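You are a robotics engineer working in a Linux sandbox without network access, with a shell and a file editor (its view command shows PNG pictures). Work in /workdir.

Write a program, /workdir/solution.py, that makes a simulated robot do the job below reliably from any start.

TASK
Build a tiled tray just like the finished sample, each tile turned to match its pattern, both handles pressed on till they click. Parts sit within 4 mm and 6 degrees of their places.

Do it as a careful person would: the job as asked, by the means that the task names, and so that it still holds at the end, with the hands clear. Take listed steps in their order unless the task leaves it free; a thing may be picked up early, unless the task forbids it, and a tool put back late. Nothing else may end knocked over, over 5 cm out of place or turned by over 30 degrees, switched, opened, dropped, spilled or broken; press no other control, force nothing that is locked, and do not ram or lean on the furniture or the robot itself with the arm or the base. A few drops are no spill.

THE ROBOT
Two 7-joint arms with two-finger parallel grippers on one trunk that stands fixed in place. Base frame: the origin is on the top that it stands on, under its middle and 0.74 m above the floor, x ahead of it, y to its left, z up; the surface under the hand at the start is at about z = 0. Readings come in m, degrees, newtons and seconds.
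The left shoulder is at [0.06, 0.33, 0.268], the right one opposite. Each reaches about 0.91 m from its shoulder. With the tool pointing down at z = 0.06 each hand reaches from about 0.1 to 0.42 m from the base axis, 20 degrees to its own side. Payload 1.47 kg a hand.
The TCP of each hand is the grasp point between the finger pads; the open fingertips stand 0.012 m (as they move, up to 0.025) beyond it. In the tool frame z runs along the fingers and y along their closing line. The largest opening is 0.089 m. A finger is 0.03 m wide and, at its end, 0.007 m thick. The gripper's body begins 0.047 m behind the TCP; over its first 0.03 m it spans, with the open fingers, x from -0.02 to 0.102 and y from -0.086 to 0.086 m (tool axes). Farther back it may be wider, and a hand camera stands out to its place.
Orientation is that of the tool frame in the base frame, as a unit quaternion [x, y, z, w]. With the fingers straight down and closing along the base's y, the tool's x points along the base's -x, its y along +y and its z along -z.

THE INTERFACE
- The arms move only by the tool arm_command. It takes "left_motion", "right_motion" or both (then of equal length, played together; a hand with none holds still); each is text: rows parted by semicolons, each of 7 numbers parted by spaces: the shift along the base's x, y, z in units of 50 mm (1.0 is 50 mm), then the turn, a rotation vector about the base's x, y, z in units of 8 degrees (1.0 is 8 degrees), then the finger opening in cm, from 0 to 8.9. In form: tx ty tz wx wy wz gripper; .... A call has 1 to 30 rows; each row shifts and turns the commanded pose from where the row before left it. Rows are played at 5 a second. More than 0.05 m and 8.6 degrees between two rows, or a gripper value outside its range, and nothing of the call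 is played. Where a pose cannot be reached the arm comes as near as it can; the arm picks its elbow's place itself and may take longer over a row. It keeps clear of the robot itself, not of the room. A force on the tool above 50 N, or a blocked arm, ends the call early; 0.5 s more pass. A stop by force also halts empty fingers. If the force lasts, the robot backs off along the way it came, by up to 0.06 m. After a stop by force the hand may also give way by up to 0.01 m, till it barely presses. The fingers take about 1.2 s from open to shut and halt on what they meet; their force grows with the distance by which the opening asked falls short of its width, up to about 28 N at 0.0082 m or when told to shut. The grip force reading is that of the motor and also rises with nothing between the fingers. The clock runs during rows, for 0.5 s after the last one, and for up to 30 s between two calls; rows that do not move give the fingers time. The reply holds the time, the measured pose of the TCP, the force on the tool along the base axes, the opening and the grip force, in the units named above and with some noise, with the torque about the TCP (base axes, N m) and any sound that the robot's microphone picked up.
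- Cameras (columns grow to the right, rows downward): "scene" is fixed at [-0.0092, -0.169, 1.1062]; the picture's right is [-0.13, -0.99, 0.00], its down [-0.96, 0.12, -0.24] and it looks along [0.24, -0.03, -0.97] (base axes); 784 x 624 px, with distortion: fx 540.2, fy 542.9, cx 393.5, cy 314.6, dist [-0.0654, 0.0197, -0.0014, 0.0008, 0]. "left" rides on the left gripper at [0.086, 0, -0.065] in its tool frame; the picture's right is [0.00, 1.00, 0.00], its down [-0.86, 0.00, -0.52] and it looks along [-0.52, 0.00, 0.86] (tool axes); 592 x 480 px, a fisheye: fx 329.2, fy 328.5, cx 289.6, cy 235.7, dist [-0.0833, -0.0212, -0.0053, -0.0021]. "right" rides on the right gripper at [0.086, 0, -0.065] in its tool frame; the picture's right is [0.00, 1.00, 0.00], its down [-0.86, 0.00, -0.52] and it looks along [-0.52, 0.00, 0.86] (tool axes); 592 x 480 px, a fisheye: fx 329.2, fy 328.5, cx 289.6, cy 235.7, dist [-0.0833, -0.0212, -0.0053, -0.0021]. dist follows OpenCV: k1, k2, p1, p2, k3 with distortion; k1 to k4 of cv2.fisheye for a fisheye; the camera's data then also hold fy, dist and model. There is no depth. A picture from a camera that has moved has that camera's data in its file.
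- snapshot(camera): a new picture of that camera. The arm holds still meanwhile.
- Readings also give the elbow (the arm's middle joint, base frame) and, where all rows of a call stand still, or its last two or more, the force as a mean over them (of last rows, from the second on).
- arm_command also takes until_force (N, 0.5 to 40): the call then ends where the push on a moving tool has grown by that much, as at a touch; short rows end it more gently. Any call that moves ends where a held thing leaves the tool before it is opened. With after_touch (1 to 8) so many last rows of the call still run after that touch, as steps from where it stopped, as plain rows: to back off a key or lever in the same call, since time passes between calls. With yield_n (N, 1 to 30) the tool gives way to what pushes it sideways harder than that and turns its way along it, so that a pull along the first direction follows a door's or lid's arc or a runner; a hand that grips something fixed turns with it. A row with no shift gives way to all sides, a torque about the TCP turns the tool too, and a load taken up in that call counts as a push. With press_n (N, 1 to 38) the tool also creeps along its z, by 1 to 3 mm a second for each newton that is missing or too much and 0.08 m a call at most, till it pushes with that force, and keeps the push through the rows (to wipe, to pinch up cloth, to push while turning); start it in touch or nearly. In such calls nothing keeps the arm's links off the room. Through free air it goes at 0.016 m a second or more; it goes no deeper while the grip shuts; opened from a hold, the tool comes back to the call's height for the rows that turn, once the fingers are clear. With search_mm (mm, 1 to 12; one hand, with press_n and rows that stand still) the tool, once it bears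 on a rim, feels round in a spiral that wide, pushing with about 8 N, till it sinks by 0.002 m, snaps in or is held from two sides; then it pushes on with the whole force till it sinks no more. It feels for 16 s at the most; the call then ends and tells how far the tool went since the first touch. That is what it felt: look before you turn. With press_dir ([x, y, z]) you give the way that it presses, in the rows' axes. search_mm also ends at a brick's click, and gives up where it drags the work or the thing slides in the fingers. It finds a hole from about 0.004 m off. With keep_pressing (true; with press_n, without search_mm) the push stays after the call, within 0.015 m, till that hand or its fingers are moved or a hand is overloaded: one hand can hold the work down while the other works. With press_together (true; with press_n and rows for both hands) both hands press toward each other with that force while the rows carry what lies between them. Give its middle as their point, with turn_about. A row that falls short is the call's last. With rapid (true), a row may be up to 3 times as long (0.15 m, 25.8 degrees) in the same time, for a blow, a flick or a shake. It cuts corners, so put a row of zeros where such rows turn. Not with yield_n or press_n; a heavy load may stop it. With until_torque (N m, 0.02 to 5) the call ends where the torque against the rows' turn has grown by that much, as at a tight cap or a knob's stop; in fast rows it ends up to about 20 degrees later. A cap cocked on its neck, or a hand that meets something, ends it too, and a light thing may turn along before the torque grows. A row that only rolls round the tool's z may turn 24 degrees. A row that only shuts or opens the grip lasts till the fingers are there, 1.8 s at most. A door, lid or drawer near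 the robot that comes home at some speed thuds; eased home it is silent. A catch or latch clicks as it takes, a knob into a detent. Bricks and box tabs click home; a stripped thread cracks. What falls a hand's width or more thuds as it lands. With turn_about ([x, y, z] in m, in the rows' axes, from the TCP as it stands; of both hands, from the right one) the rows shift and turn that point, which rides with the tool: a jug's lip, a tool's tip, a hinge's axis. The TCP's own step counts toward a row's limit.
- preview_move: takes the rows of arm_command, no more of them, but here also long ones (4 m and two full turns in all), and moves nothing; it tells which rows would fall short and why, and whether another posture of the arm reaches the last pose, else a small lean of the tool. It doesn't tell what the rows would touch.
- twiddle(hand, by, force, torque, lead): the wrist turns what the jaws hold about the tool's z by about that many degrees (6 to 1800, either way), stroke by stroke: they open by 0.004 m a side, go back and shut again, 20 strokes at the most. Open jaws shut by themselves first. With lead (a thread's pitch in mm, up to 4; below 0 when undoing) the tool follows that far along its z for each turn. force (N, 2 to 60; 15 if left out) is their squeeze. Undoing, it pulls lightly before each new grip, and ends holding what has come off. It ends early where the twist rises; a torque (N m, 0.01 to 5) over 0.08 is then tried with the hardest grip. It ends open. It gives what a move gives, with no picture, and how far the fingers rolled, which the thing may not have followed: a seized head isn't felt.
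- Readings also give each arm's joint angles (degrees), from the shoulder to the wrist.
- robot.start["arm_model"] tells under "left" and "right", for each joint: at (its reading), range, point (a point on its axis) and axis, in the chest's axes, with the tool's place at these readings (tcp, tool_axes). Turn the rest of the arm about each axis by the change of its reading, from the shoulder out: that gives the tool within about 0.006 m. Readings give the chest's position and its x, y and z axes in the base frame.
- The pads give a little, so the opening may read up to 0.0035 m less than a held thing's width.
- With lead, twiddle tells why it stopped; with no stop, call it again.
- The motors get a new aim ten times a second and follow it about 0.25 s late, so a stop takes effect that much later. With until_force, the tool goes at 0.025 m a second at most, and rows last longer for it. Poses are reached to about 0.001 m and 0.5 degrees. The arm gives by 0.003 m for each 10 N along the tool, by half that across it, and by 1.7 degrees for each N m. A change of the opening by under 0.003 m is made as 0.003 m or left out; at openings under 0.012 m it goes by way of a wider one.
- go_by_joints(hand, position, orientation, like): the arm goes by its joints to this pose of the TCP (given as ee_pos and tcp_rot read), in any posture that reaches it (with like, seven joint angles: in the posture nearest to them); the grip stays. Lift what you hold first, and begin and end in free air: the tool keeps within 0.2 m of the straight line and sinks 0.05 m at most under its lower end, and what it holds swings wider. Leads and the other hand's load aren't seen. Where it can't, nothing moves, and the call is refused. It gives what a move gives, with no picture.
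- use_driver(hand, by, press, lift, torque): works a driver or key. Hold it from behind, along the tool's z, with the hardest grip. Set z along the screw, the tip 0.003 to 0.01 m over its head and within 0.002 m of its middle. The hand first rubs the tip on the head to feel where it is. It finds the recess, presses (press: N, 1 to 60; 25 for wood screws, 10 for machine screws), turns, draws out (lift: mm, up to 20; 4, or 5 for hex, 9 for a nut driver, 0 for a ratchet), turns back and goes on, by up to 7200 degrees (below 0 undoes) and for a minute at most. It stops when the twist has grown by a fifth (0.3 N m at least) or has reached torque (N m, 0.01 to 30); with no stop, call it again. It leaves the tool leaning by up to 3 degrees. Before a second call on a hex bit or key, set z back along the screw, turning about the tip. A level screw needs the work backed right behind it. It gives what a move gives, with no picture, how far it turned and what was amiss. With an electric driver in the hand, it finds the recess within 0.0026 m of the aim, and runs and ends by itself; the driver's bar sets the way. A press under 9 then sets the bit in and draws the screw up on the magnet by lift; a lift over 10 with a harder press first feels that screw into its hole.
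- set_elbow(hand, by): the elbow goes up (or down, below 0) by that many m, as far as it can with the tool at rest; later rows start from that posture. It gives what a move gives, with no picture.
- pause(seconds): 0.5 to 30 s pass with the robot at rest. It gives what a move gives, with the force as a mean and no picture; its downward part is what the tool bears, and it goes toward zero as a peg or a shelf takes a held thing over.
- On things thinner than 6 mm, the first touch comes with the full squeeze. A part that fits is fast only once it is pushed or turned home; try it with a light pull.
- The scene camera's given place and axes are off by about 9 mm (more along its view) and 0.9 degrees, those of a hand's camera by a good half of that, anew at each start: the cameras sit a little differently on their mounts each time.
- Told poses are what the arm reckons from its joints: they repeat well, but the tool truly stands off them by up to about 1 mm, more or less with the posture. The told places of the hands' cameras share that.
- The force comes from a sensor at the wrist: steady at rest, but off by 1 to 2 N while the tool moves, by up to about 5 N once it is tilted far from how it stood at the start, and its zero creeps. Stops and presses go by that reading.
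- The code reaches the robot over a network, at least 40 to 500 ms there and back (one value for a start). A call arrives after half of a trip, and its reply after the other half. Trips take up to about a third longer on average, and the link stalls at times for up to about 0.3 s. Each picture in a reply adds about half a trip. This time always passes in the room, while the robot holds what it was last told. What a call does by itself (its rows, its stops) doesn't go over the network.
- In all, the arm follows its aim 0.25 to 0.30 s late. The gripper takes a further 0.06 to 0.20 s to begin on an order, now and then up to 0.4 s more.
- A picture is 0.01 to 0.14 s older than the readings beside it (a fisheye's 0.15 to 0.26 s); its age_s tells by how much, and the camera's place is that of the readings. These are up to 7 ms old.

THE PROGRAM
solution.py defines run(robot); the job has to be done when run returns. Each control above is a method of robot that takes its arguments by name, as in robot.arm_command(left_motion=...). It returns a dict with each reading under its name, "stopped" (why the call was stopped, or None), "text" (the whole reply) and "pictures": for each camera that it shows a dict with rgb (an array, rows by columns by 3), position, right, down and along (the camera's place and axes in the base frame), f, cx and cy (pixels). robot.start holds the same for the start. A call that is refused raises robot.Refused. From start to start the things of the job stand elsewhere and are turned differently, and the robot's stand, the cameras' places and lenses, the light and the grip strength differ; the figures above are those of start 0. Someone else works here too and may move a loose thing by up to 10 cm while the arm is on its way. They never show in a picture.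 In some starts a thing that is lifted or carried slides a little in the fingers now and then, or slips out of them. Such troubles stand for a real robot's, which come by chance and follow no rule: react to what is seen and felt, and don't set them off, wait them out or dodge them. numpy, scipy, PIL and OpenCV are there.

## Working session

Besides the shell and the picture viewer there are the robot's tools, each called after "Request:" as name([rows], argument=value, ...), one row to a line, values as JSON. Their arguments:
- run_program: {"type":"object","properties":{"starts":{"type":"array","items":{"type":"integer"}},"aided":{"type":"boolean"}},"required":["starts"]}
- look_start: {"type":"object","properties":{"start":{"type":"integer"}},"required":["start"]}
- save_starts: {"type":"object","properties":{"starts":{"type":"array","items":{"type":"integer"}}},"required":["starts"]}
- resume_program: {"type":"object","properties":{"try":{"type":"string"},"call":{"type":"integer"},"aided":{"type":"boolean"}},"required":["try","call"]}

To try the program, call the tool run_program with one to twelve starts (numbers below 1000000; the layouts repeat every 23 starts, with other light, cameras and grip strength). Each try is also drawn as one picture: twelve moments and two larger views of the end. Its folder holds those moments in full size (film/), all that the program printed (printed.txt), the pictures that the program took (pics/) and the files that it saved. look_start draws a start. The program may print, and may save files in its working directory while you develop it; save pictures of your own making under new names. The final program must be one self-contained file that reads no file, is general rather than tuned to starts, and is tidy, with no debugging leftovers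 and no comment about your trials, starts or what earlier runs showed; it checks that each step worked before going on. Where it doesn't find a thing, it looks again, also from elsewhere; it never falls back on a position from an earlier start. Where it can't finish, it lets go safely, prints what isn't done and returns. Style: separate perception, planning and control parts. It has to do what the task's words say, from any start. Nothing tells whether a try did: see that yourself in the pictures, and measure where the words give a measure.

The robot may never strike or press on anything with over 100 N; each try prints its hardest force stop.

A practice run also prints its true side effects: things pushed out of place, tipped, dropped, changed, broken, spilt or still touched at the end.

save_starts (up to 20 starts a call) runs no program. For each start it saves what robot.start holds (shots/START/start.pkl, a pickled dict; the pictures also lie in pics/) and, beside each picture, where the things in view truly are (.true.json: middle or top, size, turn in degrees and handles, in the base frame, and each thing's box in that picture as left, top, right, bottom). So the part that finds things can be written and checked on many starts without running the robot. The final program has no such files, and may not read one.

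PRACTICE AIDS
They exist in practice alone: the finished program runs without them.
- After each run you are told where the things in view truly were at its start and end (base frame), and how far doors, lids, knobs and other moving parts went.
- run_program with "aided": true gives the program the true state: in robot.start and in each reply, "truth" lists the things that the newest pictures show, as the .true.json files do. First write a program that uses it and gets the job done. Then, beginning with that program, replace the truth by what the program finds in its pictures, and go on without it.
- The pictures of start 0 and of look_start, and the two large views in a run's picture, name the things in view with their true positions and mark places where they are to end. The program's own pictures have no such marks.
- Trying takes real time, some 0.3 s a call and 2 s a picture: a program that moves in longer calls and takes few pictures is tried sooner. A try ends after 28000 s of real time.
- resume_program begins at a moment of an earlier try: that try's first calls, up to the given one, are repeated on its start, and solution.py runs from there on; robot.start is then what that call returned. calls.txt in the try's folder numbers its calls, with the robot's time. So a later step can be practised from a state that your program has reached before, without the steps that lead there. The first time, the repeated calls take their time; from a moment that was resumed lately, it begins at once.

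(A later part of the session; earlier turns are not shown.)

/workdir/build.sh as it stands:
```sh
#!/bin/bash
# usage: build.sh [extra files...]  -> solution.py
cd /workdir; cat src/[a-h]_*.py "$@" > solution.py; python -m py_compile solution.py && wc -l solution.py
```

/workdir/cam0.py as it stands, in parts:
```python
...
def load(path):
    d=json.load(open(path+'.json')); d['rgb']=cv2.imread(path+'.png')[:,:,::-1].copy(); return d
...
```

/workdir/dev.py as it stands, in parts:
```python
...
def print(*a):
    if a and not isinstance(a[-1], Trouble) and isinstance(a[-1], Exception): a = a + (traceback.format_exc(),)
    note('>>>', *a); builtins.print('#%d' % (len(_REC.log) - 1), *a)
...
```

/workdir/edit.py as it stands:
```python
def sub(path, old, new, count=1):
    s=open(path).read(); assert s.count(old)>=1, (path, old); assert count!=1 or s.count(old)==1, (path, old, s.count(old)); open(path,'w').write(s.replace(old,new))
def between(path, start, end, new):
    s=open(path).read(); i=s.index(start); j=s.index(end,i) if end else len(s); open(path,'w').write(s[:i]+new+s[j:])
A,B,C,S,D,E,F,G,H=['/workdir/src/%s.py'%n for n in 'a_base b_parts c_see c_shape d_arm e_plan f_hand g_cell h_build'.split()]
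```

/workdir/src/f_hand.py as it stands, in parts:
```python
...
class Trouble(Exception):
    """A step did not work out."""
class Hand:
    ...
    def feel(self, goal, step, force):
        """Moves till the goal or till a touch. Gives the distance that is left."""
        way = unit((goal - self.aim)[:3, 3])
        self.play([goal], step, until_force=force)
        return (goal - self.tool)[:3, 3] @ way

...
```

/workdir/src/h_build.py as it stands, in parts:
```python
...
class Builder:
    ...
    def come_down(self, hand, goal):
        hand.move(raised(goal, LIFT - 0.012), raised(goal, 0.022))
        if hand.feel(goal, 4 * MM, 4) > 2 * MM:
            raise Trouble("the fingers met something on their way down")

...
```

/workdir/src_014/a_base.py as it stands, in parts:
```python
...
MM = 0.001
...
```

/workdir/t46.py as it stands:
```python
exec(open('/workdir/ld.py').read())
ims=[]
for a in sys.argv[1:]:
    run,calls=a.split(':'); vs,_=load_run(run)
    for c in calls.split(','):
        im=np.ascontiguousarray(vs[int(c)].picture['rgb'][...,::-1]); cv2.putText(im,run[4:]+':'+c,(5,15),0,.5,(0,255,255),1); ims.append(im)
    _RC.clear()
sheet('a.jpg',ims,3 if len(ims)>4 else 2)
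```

```bash
cd /workdir && python - <<'EOF'
import pickle
log=pickle.load(open('runs/015_start7/log.pkl','rb'))
print(log[39][1]); print(log[39][2]['text'][:1500])
EOF
grep -A22 '^PICK' runs/015_start7/trace.txt | sed -n '1,1p;12,20p' | cut -c1-160; python t46.py 015_start7:37,44
```

```text
{'right_motion': '0.00000 0.00000 -0.07333 0.00000 0.00000 -0.00000 2.80000;0.00000 0.00000 -0.07333 0.00000 0.00000 -0.00000 2.80000;0.00000 0.00000 -0.07333 0.00000 0.00000 -0.00000 2.80000;0.00000 0.00000 -0.07333 0.00000 0.00000 -0.00000 2.80000;0.00000 0.00000 -0.07333 0.00000 0.00000 -0.00000 2.80000;0.00000 0.00000 -0.07333 0.00000 0.00000 -0.00000 2.80000', 'until_force': 4}
t: 106.9
left_ee_pos: [0.1622, 0.612, 0.2997]
left_tcp_rot: [0.173, 0.985, 0.0, 0.001]
left_contact_force: [0.0, 0.0, 0.0]
left_torque: [-0.01, 0.0, 0.0]
left_gripper_width: 0.0887
left_gripper_force: 0.0
left_joint angles: [-68.9, -35.4, -0.9, 136.7, -0.5, 78.8, 90.5]
left_elbow: [0.013, 0.212, 0.537]
right_ee_pos: [0.3463, -0.123, 0.0447]
right_tcp_rot: [0.999, -0.039, 0.0, 0.001]
right_contact_force: [-0.1, 0.4, 0.1]
right_torque: [-0.05, -0.01, 0.01]
right_gripper_width: 0.0284
right_gripper_force: 0.2
right_joint angles: [46.1, 0.0, -10.2, 152.9, -0.2, 27.3, 40.5]
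right_elbow: [0.102, -0.299, 0.561]
right joints allow a turn about the tool's z of: [130.0, -210.0]
chest position: [-0.0002, 0.0001, 0.2681]
chest axes: [[1.0, 0.0, 0.0], [0.0, 1.0, 0.0], [0.0, 0.0, 1.0]]
stopped in row 4 (right hand): the force on the tool changed by as much as was asked; the commanded pose now lies on the row's line, as far along as the tool got
PICK right long rail [ 319.61 -121.42    9.93] y175.58 t0.1 cost 1.3 tilt 0 roll 0 along -26 open 28
   #41 t110 arm r p[ 345.3 -123.    90.5] q[ 45  -8 -10 152  -2  37  42] F[0.0, 0.2, -0.5] w32.4/0   
   #42 t112 arm r p[ 345.6 -122.8   90.2] q[ 45  -8 -10 152  -2  37  42] F[0.1, 0.2, -0.4] w88.4/0   
   #43 t115 go_ r p[305.  286.9 241. ] q[ 64  32   0  74  13  66 120] F[0.5, 0.2, -0.3] w88.4/0 offlike 0  
   #44 snap 17
   #45 t119 go_ r p[379.  329.  254.2] q[62 46  6 51 -6 69  6] F[0.4, 0.3, -0.4] w88.4/0 offlike 2  
   #46 snap 18
   #47 t122 go_ r p[221.7  62.2 256.3] q[ 57 -10  10 122   2  67  96] F[0.1, 0.2, -0.2] w88.4/0 offlike 1  
   #48 snap 19
   #49 t125 go_ r p[419.8  50.4 256.4] q[ 36  10  11 101  -2  70 138] F[-0.2, 0.4, -0.2] w88.4/0 offlike 0  
```

```bash
cd /workdir && python - <<'EOF'
exec(open('edit.py').read())
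sub(H,'''        if hand.feel(goal, 4 * MM, 4) > 2 * MM:
            raise Trouble("the fingers met''','''        if all(hand.feel(goal, step, 3) > 2 * MM for step in (4 * MM, 2 * MM)):
            raise Trouble("the fingers met''')
EOF
(python mock.py 7 > o1.txt 2>&1 &); python mock.py 14; sleep 3; cat o1.txt; ./build.sh dev.py
```

```text
14 ry 0.05 cal7 l SLIDE[ 3. -3.] l/17 c b b c c b b c b f f b > > > s > > > s h <> <> P h <> <> P | calls 415 high 0.30 24s
 7 ry 0.35 cal7 l SLIDE[4. 0.] l C cal7 B B C C B B/14 C B/14 F F B/14 > > > s > > > s h <> <> P h <> <> P | calls 422 high 0.22 22s
2274 solution.py
```

Request:
run_program(starts=[18,7,14,17,32,23,42,45])

```text
start 18: the program ran to its end; ended at 1117 s after 664 calls; force stops 0; side effects: none; picture: runs/016_start18/film.png
truly, at the start (base frame, m): tray bottom middle [0.272, -0.29, 0.02], turned -178.0 degrees; corner tile middle [0.285, -0.052, 0.013], turned -87.0 degrees; border tile middle [0.2, -0.052, 0.013], turned -4.0 degrees; border tile middle [0.455, -0.052, 0.013], turned -180.0 degrees; corner tile middle [0.463, 0.031, 0.013], turned 1.0 degrees; border tile middle [0.37, 0.035, 0.013], turned -91.0 degrees; flower tile middle [0.285, -0.139, 0.013], turned 0.0 degrees; flower tile middle [0.37, -0.052, 0.013], turned 3.0 degrees; border tile middle [0.2, 0.035, 0.013], turned -93.0 degrees; corner tile middle [0.285, 0.035, 0.013], turned 1.0 degrees; border tile middle [0.198, -0.139, 0.013], turned 101.0 degrees; border tile middle [0.447, -0.132, 0.013], turned -177.0 degrees; corner tile middle [0.37, -0.139, 0.013], turned 3.0 degrees; long rail middle [0.398, -0.443, 0.01], turned 4.0 degrees; short rail middle [0.282, -0.625, 0.01], turned -1.0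 degrees; long rail middle [0.213, -0.538, 0.01], turned -22.0 degrees
truly, at the end (base frame, m): tray bottom middle [0.366, -0.414, 0.02], turned -106.0 degrees; corner tile middle [0.296, -0.472, 0.013], turned 74.0 degrees; border tile middle [0.409, -0.452, 0.013], turned -106.0 degrees; border tile middle [0.323, -0.376, 0.013], turned 74.0 degrees; corner tile middle [0.395, -0.5, 0.013], turned 164.0 degrees; border tile middle [0.345, -0.486, 0.013], turned 164.0 degrees; flower tile middle [0.36, -0.438, 0.013], turned 74.0 degrees; flower tile middle [0.373, -0.39, 0.013], turned -106.0 degrees; border tile middle [0.387, -0.342, 0.013], turned -16.0 degrees; corner tile middle [0.436, -0.356, 0.013], turned -106.0 degrees; border tile middle [0.423, -0.404, 0.013], turned -106.0 degrees; border tile middle [0.309, -0.424, 0.013], turned 74.0 degrees; corner tile middle [0.338, -0.328, 0.013], turned -16.0 degrees; long rail middle [0.448, -0.437, 0.018], turned -106.0 degrees; short rail middle [0.396, -0.309, 0.018], turned -16.0 degrees; long rail middle [0.284, -0.391, 0.018], turned 74.0 degrees
#403 Setback: the short rail does not go down on its pins
#664 The tray is finished.
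#664 cpu 82 pics 107

start 7: the program ran to its end; ended at 2075 s after 960 calls; force stops 0; side effects: none; picture: runs/016_start7/film.png
truly, at the start (base frame, m): tray bottom middle [0.278, 0.057, 0.02], turned -142.0 degrees; corner tile middle [0.283, 0.352, 0.013], turned -88.0 degrees; border tile middle [0.2, 0.348, 0.013], turned -4.0 degrees; border tile middle [0.455, 0.348, 0.013], turned -180.0 degrees; corner tile middle [0.455, 0.435, 0.013], turned -2.0 degrees; border tile middle [0.368, 0.437, 0.013], turned -88.0 degrees; flower tile middle [0.285, 0.261, 0.013], turned 0.0 degrees; flower tile middle [0.37, 0.348, 0.013], turned 3.0 degrees; border tile middle [0.203, 0.431, 0.013], turned -92.0 degrees; corner tile middle [0.285, 0.435, 0.013], turned 1.0 degrees; border tile middle [0.195, 0.268, 0.013], turned 85.0 degrees; border tile middle [0.45, 0.268, 0.013], turned -178.0 degrees; corner tile middle [0.365, 0.261, 0.013], turned -1.0 degrees; long rail middle [0.32, -0.121, 0.01], turned -5.0 degrees; short rail middle [0.217, -0.229, 0.01], turned 168.0 degrees; long rail middle [0.274, -0.173, 0.01], turned -179.0 degrees
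truly, at the end (base frame, m): tray bottom middle [0.318, 0.061, 0.02], turned -158.0 degrees; corner tile middle [0.268, -0.014, 0.013], turned 112.0 degrees; border tile middle [0.248, 0.033, 0.013], turned 112.0 degrees; border tile middle [0.323, 0.118, 0.013], turned 21.0 degrees; corner tile middle [0.37, 0.137, 0.013], turned -69.0 degrees; border tile middle [0.314, 0.005, 0.013], turned -158.0 degrees; flower tile middle [0.341, 0.07, 0.013], turned -158.0 degrees; flower tile middle [0.294, 0.052, 0.013], turned 22.0 degrees; border tile middle [0.361, 0.022, 0.013], turned -158.0 degrees; corner tile middle [0.407, 0.041, 0.013], turned -158.0 degrees; border tile middle [0.387, 0.089, 0.013], turned -68.0 degrees; border tile middle [0.277, 0.1, 0.013], turned 21.0 degrees; corner tile middle [0.231, 0.081, 0.013], turned 21.0 degrees; long rail middle [0.287, 0.139, 0.018], turned 22.0 degrees; short rail middle [0.216, 0.02, 0.018], turned -68.0 degrees; long rail middle [0.349, -0.018, 0.018], turned -158.0 degrees
#273 Setback: a flower tile is not in the left hand
#304 Setback: a flower tile is not in the left hand
#350 Setback: a flower tile is not in the left hand
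#411 Setback: the flower tile does not sit in the fingers as it should
#557 Setback: the short rail does not go down on its pins
#657 Setback: a short rail is not in the right hand
#862 Setback: the handle does not find its pin
#864 Setback: a handle is not in the right hand
#960 The tray is finished.
#960 cpu 186 pics 174

start 14: the program ran to its end; ended at 1751 s after 1024 calls; force stops 0; side effects: none; picture: runs/016_start14/film.png
truly, at the start (base frame, m): tray bottom middle [0.321, -0.205, 0.02], turned -7.0 degrees; corner tile middle [0.285, 0.048, 0.013], turned -87.0 degrees; border tile middle [0.2, 0.048, 0.013], turned -4.0 degrees; border tile middle [0.457, 0.05, 0.013], turned 177.0 degrees; corner tile middle [0.455, 0.135, 0.013], turned -2.0 degrees; border tile middle [0.37, 0.135, 0.013], turned -91.0 degrees; flower tile middle [0.285, -0.039, 0.013], turned 0.0 degrees; flower tile middle [0.37, 0.048, 0.013], turned 3.0 degrees; border tile middle [0.2, 0.135, 0.013], turned -92.0 degrees; corner tile middle [0.285, 0.135, 0.013], turned 1.0 degrees; border tile middle [0.2, -0.039, 0.013], turned 93.0 degrees; border tile middle [0.448, -0.035, 0.013], turned -179.0 degrees; corner tile middle [0.37, -0.043, 0.013], turned 7.0 degrees; long rail middle [0.294, -0.348, 0.01], turned 6.0 degrees; short rail middle [0.17, -0.51, 0.01], turned -152.0 degrees; long rail middle [0.271, -0.412, 0.01], turned 7.0 degrees
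truly, at the end (base frame, m): tray bottom middle [0.361, -0.218, 0.02], turned -86.0 degrees; corner tile middle [0.305, -0.146, 0.013], turned 4.0 degrees; border tile middle [0.366, -0.293, 0.013], turned -175.0 degrees; border tile middle [0.414, -0.238, 0.013], turned -86.0 degrees; corner tile middle [0.408, -0.138, 0.013], turned -86.0 degrees; border tile middle [0.356, -0.143, 0.013], turned 5.0 degrees; flower tile middle [0.363, -0.242, 0.013], turned 95.0 degrees; flower tile middle [0.36, -0.193, 0.013], turned -85.0 degrees; border tile middle [0.411, -0.188, 0.013], turned -86.0 degrees; corner tile middle [0.418, -0.288, 0.013], turned -176.0 degrees; border tile middle [0.311, -0.245, 0.013], turned 94.0 degrees; border tile middle [0.308, -0.196, 0.013], turned 94.0 degrees; corner tile middle [0.315, -0.295, 0.013], turned 94.0 degrees; long rail middle [0.446, -0.212, 0.018], turned -86.0 degrees; short rail middle [0.369, -0.328, 0.018], turned -176.0 degrees; long rail middle [0.277, -0.224, 0.018], turned -86.0 degrees
#504 Setback: the short rail does not go down on its pins
#527 Setback: no hand can take a border tile
#543 Setback: no hand can take a border tile
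#559 Setback: no hand can take a border tile
#575 Setback: no hand can take a border tile
#591 Setback: no hand can take a border tile
#607 Setback: no hand can take a border tile
#623 Setback: no hand can take a border tile
#639 Setback: no hand can take a border tile
#655 Setback: no hand can take a border tile
#671 Setback: no hand can take a border tile
#687 Setback: no hand can take a border tile
#703 Setback: no hand can take a border tile
#719 Setback: no hand can take a border tile
#735 Setback: no hand can take a border tile
#751 Setback: no hand can take a border tile
#767 Setback: no hand can take a border tile
#783 Setback: no hand can take a border tile
#799 Setback: no hand can take a border tile
#815 Setback: no hand can take a border tile
#831 Setback: no hand can take a border tile
#847 Setback: no hand can take a border tile
#863 Setback: no hand can take a border tile
#998 Setback: a handle does not click on
#1020 Setback: the tray is no longer where it was
#1024 Not done: a handle is not mounted
Not done: a handle has not clicked on
#1024 cpu 360 pics 294

start 17: the program ran to its end; ended at 2727 s after 1257 calls; force stops 1, the hardest at 88 N; side effects: none; picture: runs/016_start17/film.png
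truly, at the start (base frame, m): tray bottom middle [0.31, -0.201, 0.02], turned 172.0 degrees; corner tile middle [0.285, 0.05, 0.013], turned -85.0 degrees; border tile middle [0.203, 0.044, 0.013], turned -8.0 degrees; border tile middle [0.459, 0.048, 0.013], turned -178.0 degrees; corner tile middle [0.455, 0.135, 0.013], turned -2.0 degrees; border tile middle [0.364, 0.134, 0.013], turned -89.0 degrees; flower tile middle [0.285, -0.039, 0.013], turned 0.0 degrees; flower tile middle [0.366, 0.047, 0.013], turned 4.0 degrees; border tile middle [0.2, 0.135, 0.013], turned -93.0 degrees; corner tile middle [0.284, 0.134, 0.013], turned 4.0 degrees; border tile middle [0.2, -0.039, 0.013], turned 93.0 degrees; border tile middle [0.455, -0.039, 0.013], turned -177.0 degrees; corner tile middle [0.37, -0.039, 0.013], turned 3.0 degrees; long rail middle [0.379, -0.356, 0.01], turned -4.0 degrees; short rail middle [0.265, -0.551, 0.01], turned -19.0 degrees; long rail middle [0.21, -0.442, 0.01], turned -23.0 degrees
truly, at the end (base frame, m): tray bottom middle [0.363, -0.214, 0.02], turned 92.0 degrees; corner tile middle [0.308, -0.126, 0.013], turned 1.0 degrees; border tile middle [0.413, -0.244, 0.013], turned -88.0 degrees; border tile middle [0.414, -0.19, 0.013], turned -88.0 degrees; corner tile middle [0.061, -0.699, 0.005], turned 90.0 degrees; border tile middle [0.36, -0.126, 0.013], turned -4.0 degrees; flower tile middle [0.363, -0.247, 0.013], turned 92.0 degrees; flower tile middle [0.363, -0.189, 0.013], turned -89.0 degrees; border tile middle [0.366, -0.311, 0.013], turned -178.0 degrees; corner tile middle [0.412, -0.14, 0.013], turned -88.0 degrees; border tile middle [0.313, -0.248, 0.013], turned 92.0 degrees; border tile middle [0.313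, -0.175, 0.013], turned 91.0 degrees; corner tile middle [0.44, -0.43, 0.005], turned -119.0 degrees; long rail middle [0.448, -0.21, 0.018], turned -88.0 degrees; short rail middle [0.344, -0.568, 0.01], turned -85.0 degrees; long rail middle [0.278, -0.218, 0.018], turned 92.0 degrees
#39 Setback: a long rail is not in the right hand
#138 Setback: a corner tile is not in the right hand
#178 Setback: a corner tile is not in the right hand
#318 Setback: a corner tile is not in the right hand
#386 Setback: a corner tile is not in the right hand
#479 Setback: a flower tile is not in the right hand
#581 Setback: a flower tile is not in the right hand
#635 Setback: a corner tile is not in the right hand
#689 Setback: a corner tile is not in the right hand
#714 Setback: a border tile is not in the right hand
#877 Setback: the short rail does not go down on its pins
#907 Setback: the fingers met something on their way down
#935 Setback: a corner tile is not in the right hand
#960 Setback: a corner tile is not in the right hand
#1013 Setback: the fingers met something on their way down
#1039 Setback: a corner tile is not in the right hand
#1064 Setback: the fingers met something on their way down
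#1095 Setback: a corner tile is not in the right hand
#1115 Setback: no hand can take a short rail
#1137 Setback: a corner tile is not in the right hand
#1162 Setback: a corner tile is not in the right hand
#1187 Setback: a corner tile is not in the right hand
#1206 Setback: no hand can take a border tile
#1228 Setback: a corner tile is not in the right hand
#1253 Setback: a corner tile is not in the right hand
#1257 Not done: a corner tile is not mounted
Not done: a border tile is not mounted
Not done: a corner tile is not mounted
Not done: a corner tile is not mounted
Not done: a short rail is not mounted
Not done: a short rail is not mounted
Not done: a handle is not mounted
Not done: a handle is not mounted
Not done: a border tile is 7 mm and 0 degrees off its place
Not done: a border tile is 7 mm and 0 degrees off its place
Not done: a border tile is 22 mm and 0 degrees off its place
Not done: a flower tile is 8 mm and 0 degrees off its place
Not done: a border tile is 10 mm and 5 degrees off its place
#1257 cpu 525 pics 329

start 32: the program ran to its end; ended at 1749 s after 928 calls; force stops 0; side effects: none; picture: runs/016_start32/film.png
truly, at the start (base frame, m): tray bottom middle [0.32, -0.028, 0.02], turned -108.0 degrees; corner tile middle [0.285, 0.248, 0.013], turned -87.0 degrees; border tile middle [0.2, 0.243, 0.013], turned -8.0 degrees; border tile middle [0.461, 0.247, 0.013], turned -172.0 degrees; corner tile middle [0.455, 0.328, 0.013], turned -1.0 degrees; border tile middle [0.37, 0.335, 0.013], turned -91.0 degrees; flower tile middle [0.285, 0.162, 0.013], turned 2.0 degrees; flower tile middle [0.37, 0.248, 0.013], turned 3.0 degrees; border tile middle [0.198, 0.337, 0.013], turned -94.0 degrees; corner tile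 middle [0.287, 0.337, 0.013], turned 0.0 degrees; border tile middle [0.205, 0.16, 0.013], turned 88.0 degrees; border tile middle [0.452, 0.163, 0.013], turned -178.0 degrees; corner tile middle [0.37, 0.161, 0.013], turned 3.0 degrees; long rail middle [0.327, -0.211, 0.01], turned -3.0 degrees; short rail middle [0.51, -0.324, 0.01], turned -171.0 degrees; long rail middle [0.363, -0.266, 0.01], turned 177.0 degrees
truly, at the end (base frame, m): tray bottom middle [0.32, -0.028, 0.02], turned -108.0 degrees; corner tile middle [0.339, -0.135, 0.013], turned 162.0 degrees; border tile middle [0.29, -0.119, 0.013], turned 162.0 degrees; border tile middle [0.281, 0.019, 0.013], turned 72.0 degrees; corner tile middle [0.301, 0.08, 0.013], turned -18.0 degrees; border tile middle [0.379, -0.013, 0.013], turned -108.0 degrees; flower tile middle [0.329, 0.002, 0.013], turned -108.0 degrees; flower tile middle [0.31, -0.058, 0.013], turned 72.0 degrees; border tile middle [0.198, 0.337, 0.013], turned -94.0 degrees; corner tile middle [0.399, 0.047, 0.013], turned -108.0 degrees; border tile middle [0.359, -0.075, 0.013], turned -108.0 degrees; border tile middle [0.261, -0.043, 0.013], turned 72.0 degrees; corner tile middle [0.241, -0.103, 0.013], turned 72.0 degrees; long rail middle [0.239, -0.002, 0.018], turned -108.0 degrees; short rail middle [0.51, -0.324, 0.01], turned -171.0 degrees; long rail middle [0.401, -0.054, 0.018], turned -108.0 degrees
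#313 Setback: a border tile is not in the left hand
#374 Setback: a border tile is not in the left hand
#409 Setback: no clear way for the left arm
#435 Setback: a border tile is not in the left hand
#464 Setback: a border tile is not in the left hand
#493 Setback: a border tile is not in the left hand
#529 Setback: no clear way for the left arm
#555 Setback: a border tile is not in the left hand
#593 Setback: no clear way for the left arm
#620 Setback: no clear way for the left arm
#646 Setback: a border tile is not in the left hand
#672 Setback: no clear way for the left arm
#693 Setback: no clear way for the left arm
#717 Setback: no clear way for the left arm
#736 Setback: no clear way for the left arm
#755 Setback: no clear way for the left arm
#774 Setback: no clear way for the left arm
#793 Setback: no clear way for the left arm
#812 Setback: no clear way for the left arm
#831 Setback: no clear way for the left arm
#850 Setback: no clear way for the left arm
#869 Setback: no clear way for the left arm
#888 Setback: no clear way for the left arm
#907 Setback: no clear way for the left arm
#926 Setback: no clear way for the left arm
#928 Not done: a border tile is not mounted
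Not done: a short rail is not mounted
Not done: a short rail is not mounted
Not done: a handle is not mounted
Not done: a handle is not mounted
Not done: a corner tile is 21 mm and 0 degrees off its place
Not done: a border tile is 8 mm and 0 degrees off its place
Not done: a border tile is 6 mm and 0 degrees off its place
Not done: a corner tile is 22 mm and 0 degrees off its place
Not done: a corner tile is 21 mm and 0 degrees off its place
Not done: a border tile is 8 mm and 0 degrees off its place
Not done: a border tile is 7 mm and 0 degrees off its place
Not done: a corner tile is 22 mm and 0 degrees off its place
Not done: a border tile is 21 mm and 0 degrees off its place
Not done: a flower tile is 8 mm and 0 degrees off its place
Not done: a flower tile is 8 mm and 0 degrees off its place
#928 cpu 419 pics 271

start 23: the program ran to its end; ended at 1510 s after 925 calls; force stops 0; side effects: none; picture: runs/016_start23/film.png
truly, at the start (base frame, m): tray bottom middle [0.368, -0.434, 0.02], turned 91.0 degrees; corner tile middle [0.285, -0.052, 0.013], turned -87.0 degrees; border tile middle [0.203, -0.056, 0.013], turned -1.0 degrees; border tile middle [0.455, -0.052, 0.013], turned -180.0 degrees; corner tile middle [0.461, 0.029, 0.013], turned -5.0 degrees; border tile middle [0.366, 0.034, 0.013], turned -93.0 degrees; flower tile middle [0.285, -0.139, 0.013], turned 0.0 degrees; flower tile middle [0.37, -0.052, 0.013], turned 3.0 degrees; border tile middle [0.205, 0.037, 0.013], turned -88.0 degrees; corner tile middle [0.282, 0.034, 0.013], turned 3.0 degrees; border tile middle [0.208, -0.135, 0.013], turned 99.0 degrees; border tile middle [0.461, -0.137, 0.013], turned 179.0 degrees; corner tile middle [0.367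, -0.145, 0.013], turned 3.0 degrees; long rail middle [0.174, -0.343, 0.01], turned -114.0 degrees; short rail middle [0.32, -0.63, 0.01], turned 0.0 degrees; long rail middle [0.242, -0.591, 0.01], turned -3.0 degrees
truly, at the end (base frame, m): tray bottom middle [0.372, -0.434, 0.02], turned 90.0 degrees; corner tile middle [0.32, -0.509, 0.013], turned 90.0 degrees; border tile middle [0.423, -0.458, 0.013], turned -90.0 degrees; border tile middle [0.321, -0.409, 0.013], turned 90.0 degrees; corner tile middle [0.423, -0.508, 0.013], turned 180.0 degrees; border tile middle [0.423, -0.408, 0.013], turned -90.0 degrees; flower tile middle [0.373, -0.457, 0.013], turned 90.0 degrees; flower tile middle [0.373, -0.407, 0.013], turned -90.0 degrees; border tile middle [0.372, -0.507, 0.013], turned -180.0 degrees; corner tile middle [0.424, -0.358, 0.013], turned -90.0 degrees; border tile middle [0.372, -0.357, 0.013], turned 0.0 degrees; border tile middle [0.32, -0.459, 0.013], turned 90.0 degrees; corner tile middle [0.32, -0.358, 0.013], turned 0.0 degrees; long rail middle [0.456, -0.434, 0.018], turned -90.0 degrees; short rail middle [0.371, -0.543, 0.018], turned 180.0 degrees; long rail middle [0.287, -0.434, 0.018], turned 90.0 degrees
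#79 Setback: the long rail finds no pin under it
#184 Setback: a border tile is not in the right hand
#309 Setback: a corner tile is not in the right hand
#605 Setback: the handle does not go down on its pins
#796 Setback: the handle does not find its pin
#856 Setback: the handle does not find its pin
#925 The tray is finished.
#925 cpu 148 pics 161

start 42: the program ran to its end; ended at 2141 s after 1300 calls; force stops 0; side effects: none; picture: runs/016_start42/film.png
truly, at the start (base frame, m): tray bottom middle [0.295, -0.083, 0.02], turned 79.0 degrees; corner tile middle [0.285, 0.248, 0.013], turned -87.0 degrees; border tile middle [0.2, 0.248, 0.013], turned -4.0 degrees; border tile middle [0.464, 0.244, 0.013], turned -175.0 degrees; corner tile middle [0.455, 0.335, 0.013], turned -2.0 degrees; border tile middle [0.37, 0.335, 0.013], turned -91.0 degrees; flower tile middle [0.286, 0.158, 0.013], turned 2.0 degrees; flower tile middle [0.37, 0.248, 0.013], turned 3.0 degrees; border tile middle [0.205, 0.338, 0.013], turned -99.0 degrees; corner tile middle [0.285, 0.335, 0.013], turned 1.0 degrees; border tile middle [0.202, 0.158, 0.013], turned 88.0 degrees; border tile middle [0.455, 0.161, 0.013], turned -177.0 degrees; corner tile middle [0.37, 0.161, 0.013], turned 3.0 degrees; long rail middle [0.113, 0.013, 0.01], turned 86.0 degrees; short rail middle [0.23, -0.282, 0.01], turned 0.0 degrees; long rail middle [0.484, -0.167, 0.01], turned 99.0 degrees
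truly, at the end (base frame, m): tray bottom middle [0.325, -0.053, 0.02], turned 78.0 degrees; corner tile middle [0.293, 0.051, 0.013], turned -12.0 degrees; border tile middle [0.306, -0.148, 0.013], turned 168.0 degrees; border tile middle [0.286, -0.017, 0.013], turned 76.0 degrees; corner tile middle [0.357, -0.157, 0.013], turned 169.0 degrees; border tile middle [0.382, -0.032, 0.013], turned -101.0 degrees; flower tile middle [0.58, 0.331, 0.005], turned 45.0 degrees; flower tile middle [0.319, -0.085, 0.013], turned 78.0 degrees; border tile middle [0.205, 0.338, 0.013], turned -99.0 degrees; corner tile middle [0.395, 0.031, 0.013], turned -101.0 degrees; border tile middle [0.369, -0.095, 0.013], turned -101.0 degrees; border tile middle [0.27, -0.075, 0.013], turned 78.0 degrees; corner tile middle [0.255, -0.137, 0.013], turned 79.0 degrees; long rail middle [0.408, -0.07, 0.018], turned 78.0 degrees; short rail middle [0.23, -0.282, 0.01], turned 0.0 degrees; long rail middle [0.242, -0.036, 0.018], turned -102.0 degrees
#96 Setback: a long rail is no longer where it was
#337 Setback: a flower tile is not in the left hand
#421 Setback: the flower tile does not go down into its place
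#495 Setback: the flower tile does not go down into its place
#569 Setback: the flower tile does not go down into its place
#643 Setback: the flower tile does not go down into its place
#717 Setback: the flower tile does not go down into its place
#791 Setback: the flower tile does not go down into its place
#865 Setback: the flower tile does not go down into its place
#939 Setback: the flower tile does not go down into its place
#1013 Setback: the flower tile does not go down into its place
#1087 Setback: the flower tile does not go down into its place
#1161 Setback: the flower tile does not go down into its place
#1194 Setback: a border tile is not in the left hand
#1215 Setback: no hand can take a border tile
#1280 Setback: the flower tile does not go down into its place
#1300 ^^^^^^^^^^^^^^^^^^^^^^^^^^^^^^^^^^^^^^^^^^^^^^^^^^^^^
  File "solution.py", line 1591, in look_at
    return hand.look()
           ~~~~~~~~~^^
  File "solution.py", line 2254, in _look2
    v = _look(s); v.call = len(_REC.log) - 1; return v
  File "solution.py", line 1436, in look
    return self.view_of(self.robot.snapshot(camera=self.side)["pictures"][self.side])
                        ~~~~~~~~~~~~~~~~~~~^^^^^^^^^^^^^^^^^^
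  File "solution.py", line 2212, in call
    if len(s.log) > MAX_CALLS: raise KeyboardInterrupt
                               ^^^^^^^^^^^^^^^^^^^^^^^
KeyboardInterrupt

#1300 cpu 349 pics 309

start 45: the program ran to its end; ended at 1437 s after 756 calls; force stops 0; side effects: none; picture: runs/016_start45/film.png
truly, at the start (base frame, m): tray bottom middle [0.311, -0.342, 0.02], turned -92.0 degrees; corner tile middle [0.285, -0.052, 0.013], turned -87.0 degrees; border tile middle [0.195, -0.051, 0.013], turned -1.0 degrees; border tile middle [0.458, -0.052, 0.013], turned -174.0 degrees; corner tile middle [0.455, 0.035, 0.013], turned -2.0 degrees; border tile middle [0.366, 0.036, 0.013], turned -88.0 degrees; flower tile middle [0.285, -0.139, 0.013], turned 0.0 degrees; flower tile middle [0.37, -0.052, 0.013], turned 3.0 degrees; border tile middle [0.197, 0.034, 0.013], turned -99.0 degrees; corner tile middle [0.285, 0.035, 0.013], turned 1.0 degrees; border tile middle [0.207, -0.141, 0.013], turned 91.0 degrees; border tile middle [0.461, -0.137, 0.013], turned -171.0 degrees; corner tile middle [0.37, -0.139, 0.013], turned 3.0 degrees; long rail middle [0.397, -0.52, 0.01], turned 174.0 degrees; short rail middle [0.293, -0.585, 0.01], turned 2.0 degrees; long rail middle [0.125, -0.509, 0.01], turned -69.0 degrees
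truly, at the end (base frame, m): tray bottom middle [0.372, -0.414, 0.02], turned -93.0 degrees; corner tile middle [0.325, -0.336, 0.013], turned -3.0 degrees; border tile middle [0.423, -0.441, 0.013], turned -93.0 degrees; border tile middle [0.322, -0.386, 0.013], turned 87.0 degrees; corner tile middle [0.42, -0.491, 0.013], turned 177.0 degrees; border tile middle [0.37, -0.488, 0.013], turned 177.0 degrees; flower tile middle [0.374, -0.388, 0.013], turned -93.0 degrees; flower tile middle [0.371, -0.438, 0.013], turned 87.0 degrees; border tile middle [0.425, -0.391, 0.013], turned -93.0 degrees; corner tile middle [0.428, -0.341, 0.013], turned -93.0 degrees; border tile middle [0.375, -0.338, 0.013], turned -3.0 degrees; border tile middle [0.319, -0.436, 0.013], turned 87.0 degrees; corner tile middle [0.317, -0.486, 0.013], turned 87.0 degrees; long rail middle [0.457, -0.418, 0.018], turned -93.0 degrees; short rail middle [0.378, -0.305, 0.018], turned 177.0 degrees; long rail middle [0.288, -0.409, 0.018], turned -93.0 degrees
#181 Setback: a corner tile is not in the right hand
#263 Setback: a corner tile is not in the right hand
#359 Setback: a border tile is not in the right hand
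#608 Setback: a handle is not in the right hand
#636 Setback: a handle is not in the right hand
#656 Setback: no hand can take a border tile
#756 The tray is finished.
#756 cpu 140 pics 155
```

```bash
cd /workdir; ls; ls runs | tail -12; wc -l src/*; cat tb.sh; cat edit.py; cat dev.py
```

```text
__pycache__
build.sh
cal4.pkl
cam0.py
cams.pkl
dev.py
edit.py
exp1.py
exp2.py
k0.py
k1.py
k2.py
lay.py
ld.py
mkworld.py
mock.py
mont.py
montage.py
o1.txt
o2.txt
pics
pins.py
pp.pkl
proto.py
replay.py
runs
sample.pkl
shots
solution.py
src
src_008
src_009
src_014
start0
t1.py
t10.py
t11.py
t12.py
t13.py
t14.py
t15.py
t16.py
t17.py
t18.py
t19.py
t2.py
t20.py
t21.py
t22.py
t23.py
t24.py
t25.py
t26.py
t27.py
t28.py
t29.py
t29b.py
t3.py
t30.py
t31.py
t32.py
t33.py
t34.py
t35.py
t36.py
t37.py
t38.py
t39.py
t4.py
t40.py
t41.py
t42.py
t43.py
t44.py
t45.py
t46.py
t47.py
t48.py
t49.py
t5.py
t50.py
t51.py
t52.py
t6.py
t7.py
t8.py
tb.sh
view
worlds.pkl
x1.py
x2.py
x3.py
x4.py
xlib.py
015_start15
015_start17
015_start18
015_start7
016_start14
016_start17
016_start18
016_start23
016_start32
016_start42
016_start45
016_start7
   193 src/a_base.py
   133 src/b_parts.py
   219 src/c_see.py
   242 src/c_shape.py
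   285 src/d_arm.py
   300 src/e_plan.py
   128 src/f_hand.py
   233 src/g_cell.py
   458 src/h_build.py
  2191 total
#!/bin/bash
# tb.sh run [lines]: lines before each trouble
grep -B${2:-4} '^>>> Setb' runs/$1/trace.txt | cut -c1-${3:-170}
def sub(path, old, new, count=1):
    s=open(path).read(); assert s.count(old)>=1, (path, old); assert count!=1 or s.count(old)==1, (path, old, s.count(old)); open(path,'w').write(s.replace(old,new))
def between(path, start, end, new):
    s=open(path).read(); i=s.index(start); j=s.index(end,i) if end else len(s); open(path,'w').write(s[:i]+new+s[j:])
A,B,C,S,D,E,F,G,H=['/workdir/src/%s.py'%n for n in 'a_base b_parts c_see c_shape d_arm e_plan f_hand g_cell h_build'.split()]

# ---- development wrapper ----
import pickle, time, traceback, sys, builtins
np.set_printoptions(precision=2, suppress=True, linewidth=170)
_LOG = []; MAX_CALLS = 1300
def note(*a): _LOG.append(' '.join(str(x) for x in a))
def print(*a):
    if a and not isinstance(a[-1], Trouble) and isinstance(a[-1], Exception): a = a + (traceback.format_exc(),)
    note('>>>', *a); builtins.print('#%d' % (len(_REC.log) - 1), *a)
def _show(p): return '%s %s y%.2f t%.1f' % (p.kind.name, p.pose[:3, 3] * 1000, yaw_of(p.pose) / DEG, tilt_of(p.pose) / DEG)
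class Recorder:
    def __init__(s, robot):
        s.robot, s.start, s.Refused, s.log, s.pics = robot, robot.start, robot.Refused, [], 0
        s.keep('start', {}, robot.start)
    def keep(s, name, kw, r):
        if not isinstance(r, str):
            r = dict(r); r['pictures'] = {c: {k: v for k, v in p.items() if k != 'rgb'} for c, p in (r.get('pictures') or {}).items()}
        s.log.append((name, kw, r))
    def __getattr__(s, name):
        def call(**kw):
            if len(s.log) > MAX_CALLS: raise KeyboardInterrupt
            try: r = getattr(s.robot, name)(**kw)
            except s.Refused as e:
                s.keep(name, kw, str(e)); note('   #%d %s REFUSED %s' % (len(s.log) - 1, name, e), np.round(kw.get('like', 0))); raise
            s.keep(name, kw, r)
            h = kw.get('hand') or ('left' if 'left_motion' in kw else 'right')
            if name != 'snapshot':
                q = np.array(r[h + '_joint angles'])
                more = (' offlike %.0f' % abs(q - kw['like']).max()) if 'like' in kw else ' ' + str({k: v for k, v in kw.items() if 'motion' not in k} or '')
                extra = {k: v for k, v in r.items() if not k.startswith(('left', 'right', 'chest', 'stopped', 'hardest', 'stops so')) and k not in ('t', 'text', 'pictures', 'truth')}
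                note('   #%d t%.0f %s %s p%s q%s F%s w%.1f/%.0f%s %s %s' % (len(s.log) - 1, r['t'], name[:3], h[0], (np.array(r[h + '_ee_pos']) * 1000).round(1), q.round().astype(int), r[h + '_contact_force'], r[h + '_gripper_width'] * 1000, r[h + '_gripper_force'], more, (r['stopped'] or '')[:150].replace('the force on the tool changed by as much as was asked; the commanded pose now lies on the row', 'TOUCH|').split('|')[0], extra or ''))
            else: s.pics += 1; note('   #%d snap %d' % (len(s.log) - 1, s.pics))
            return r
        return call
def _trace(owner, name, after=None, before=None):
    f = owner[name] if isinstance(owner, dict) else getattr(owner, name)
    def g(*a, **k):
        caller = sys._getframe(1).f_code.co_name
        if before: note(name.upper(), before(*a, **k))
        r = f(*a, **k)
        if after:
            t = after(caller, r, *a, **k)
            if t: note('      ', name, '<' + caller, t)
        return r
    owner.__setitem__(name, g) if isinstance(owner, dict) else setattr(owner, name, g)
_G = globals()
_trace(_G, 'fit_part', lambda c, r, v, p, *a: c in ('part_in', 'measure_held') and 'm%.2f moved %s %s' % (r[1], (inverse(v[0].tool) @ r[0].pose - inverse(v[0].tool) @ p.pose)[:3, 3] * 1000, v[0].tool[:3, :3].T @ rotvec_of(r[0].pose @ inverse(p.pose)) / DEG))
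_trace(_G, 'fit_loose', lambda c, r, v, p, *a: c in ('pick', 'set_down') and 'm%.2f %s moved %s' % (r[1], _show(r[0]), (r[0].pose - p.pose)[:3, 3] * 1000))
_trace(_G, 'fit_outlines', lambda c, r, v, p, *a: c in ('fit_tray',) and 'm%.2f moved %s %.2f' % (r[1], (r[0] @ p[0].pose - p[0].pose)[:3, 3] * 1000, yaw_of(r[0]) / DEG))
_trace(_G, 'calibrate', lambda c, r, cam, *a: '%s %s %s' % (r, (inverse(NOMINAL_MOUNT) @ cam.mount)[:3, 3] * 1000, rotvec_of(inverse(NOMINAL_MOUNT) @ cam.mount) * 1000))
_trace(Cell, 'take_stock', lambda c, r, s, *a: 'missing %s\n' % r + '\n'.join('          ' + ('loose ' if p in s.loose else '') + _show(p) for p in s.parts()))
_trace(Hand, 'feel', lambda c, r, s, g, *a: '%s %s' % ((s.tool - g)[:3, 3] * 1000, rotvec_of(s.tool @ inverse(g)) / DEG))
_trace(Pins, 'heights', lambda c, r, *a: '%s' % (r * 1000))
_trace(Builder, 'fill', before=lambda s, slot: '%s %s cpu %.0f' % (slot.kind.name, slot.place[:2, 3] * 1000, time.process_time()))
_trace(Builder, 'pick', before=lambda s, h, r: '%s %s cost %.1f tilt %.0f roll %.0f along %.0f open %.0f' % (h.side, _show(r.part), r.cost, tool_tilt(r.poses[0]) / DEG, r.grip.roll / DEG, r.grip.along * 1000, r.opening * 1000))
for _n in ('mount', 'set_down', 'push_row', 'press_handle', 'recover', 'slide_tray', 'shift_aside', 'pass_on'): _trace(Builder, _n, before=lambda *a: '')
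_trace(Builder, 'measure_tiles', lambda c, r, s, h: '\n' + '\n'.join('        ' + ' '.join('%s%5.1f' % ((s.cell.tray.local(t.part) - t.place)[:2, 3] * 1000, yaw_of(inverse(t.place) @ s.cell.tray.local(t.part)) / DEG) for t in row) for row in s.cell.tray.rows))
_FITS, _CELLS = [], []
_trace(Cell, '__init__', lambda c, r, s, *a: _CELLS.append(s))
def _pk(ps): return [(p.kind.name, p.pose.copy()) for p in ps]
_look = Hand.look
def _look2(s):
    v = _look(s); v.call = len(_REC.log) - 1; return v
Hand.look = _look2
def _keep(owner, name, what):
    f = getattr(owner, name)
    def g(s, *a, **k):
        _FITS.append((name, len(_REC.log) - 1, dict(what(s, *a, **k), scenery=_pk(s.scenery()), tray=_pk(s.tray.parts()) if s.tray else None)))
        return f(s, *a, **k)
    setattr(owner, name, g)
_keep(Cell, 'fit_tray', lambda s, views, hand=None: dict(views=[v.call for v in views], held=_pk([hand.held]) if hand and hand.held else []))
_keep(Cell, 'measure_held', lambda s, hand, view: dict(views=[view.call], held=_pk([hand.held]), width=hand.held_width))
_keep(Cell, 'take_stock', lambda s, views, earlier: dict(views=[v.call for v in views]))
_run = run
def run(robot):
    global _REC
    _REC = rec = Recorder(robot); t0 = time.process_time()
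    try: _run(rec)
    except BaseException: print(traceback.format_exc()[-600:])
    print('cpu %.0f' % (time.process_time() - t0), 'pics', rec.pics)
    pickle.dump((_FITS, {h.side: (h.camera.mount, h.camera.white) for h in _CELLS[0].hands}), open('fits.pkl', 'wb'))
    if type(robot).__name__ not in ('Replay', 'Mock'):
        pickle.dump(rec.log, open('log.pkl', 'wb')); open('trace.txt', 'w').write('\n'.join(_LOG) + '\n')
```

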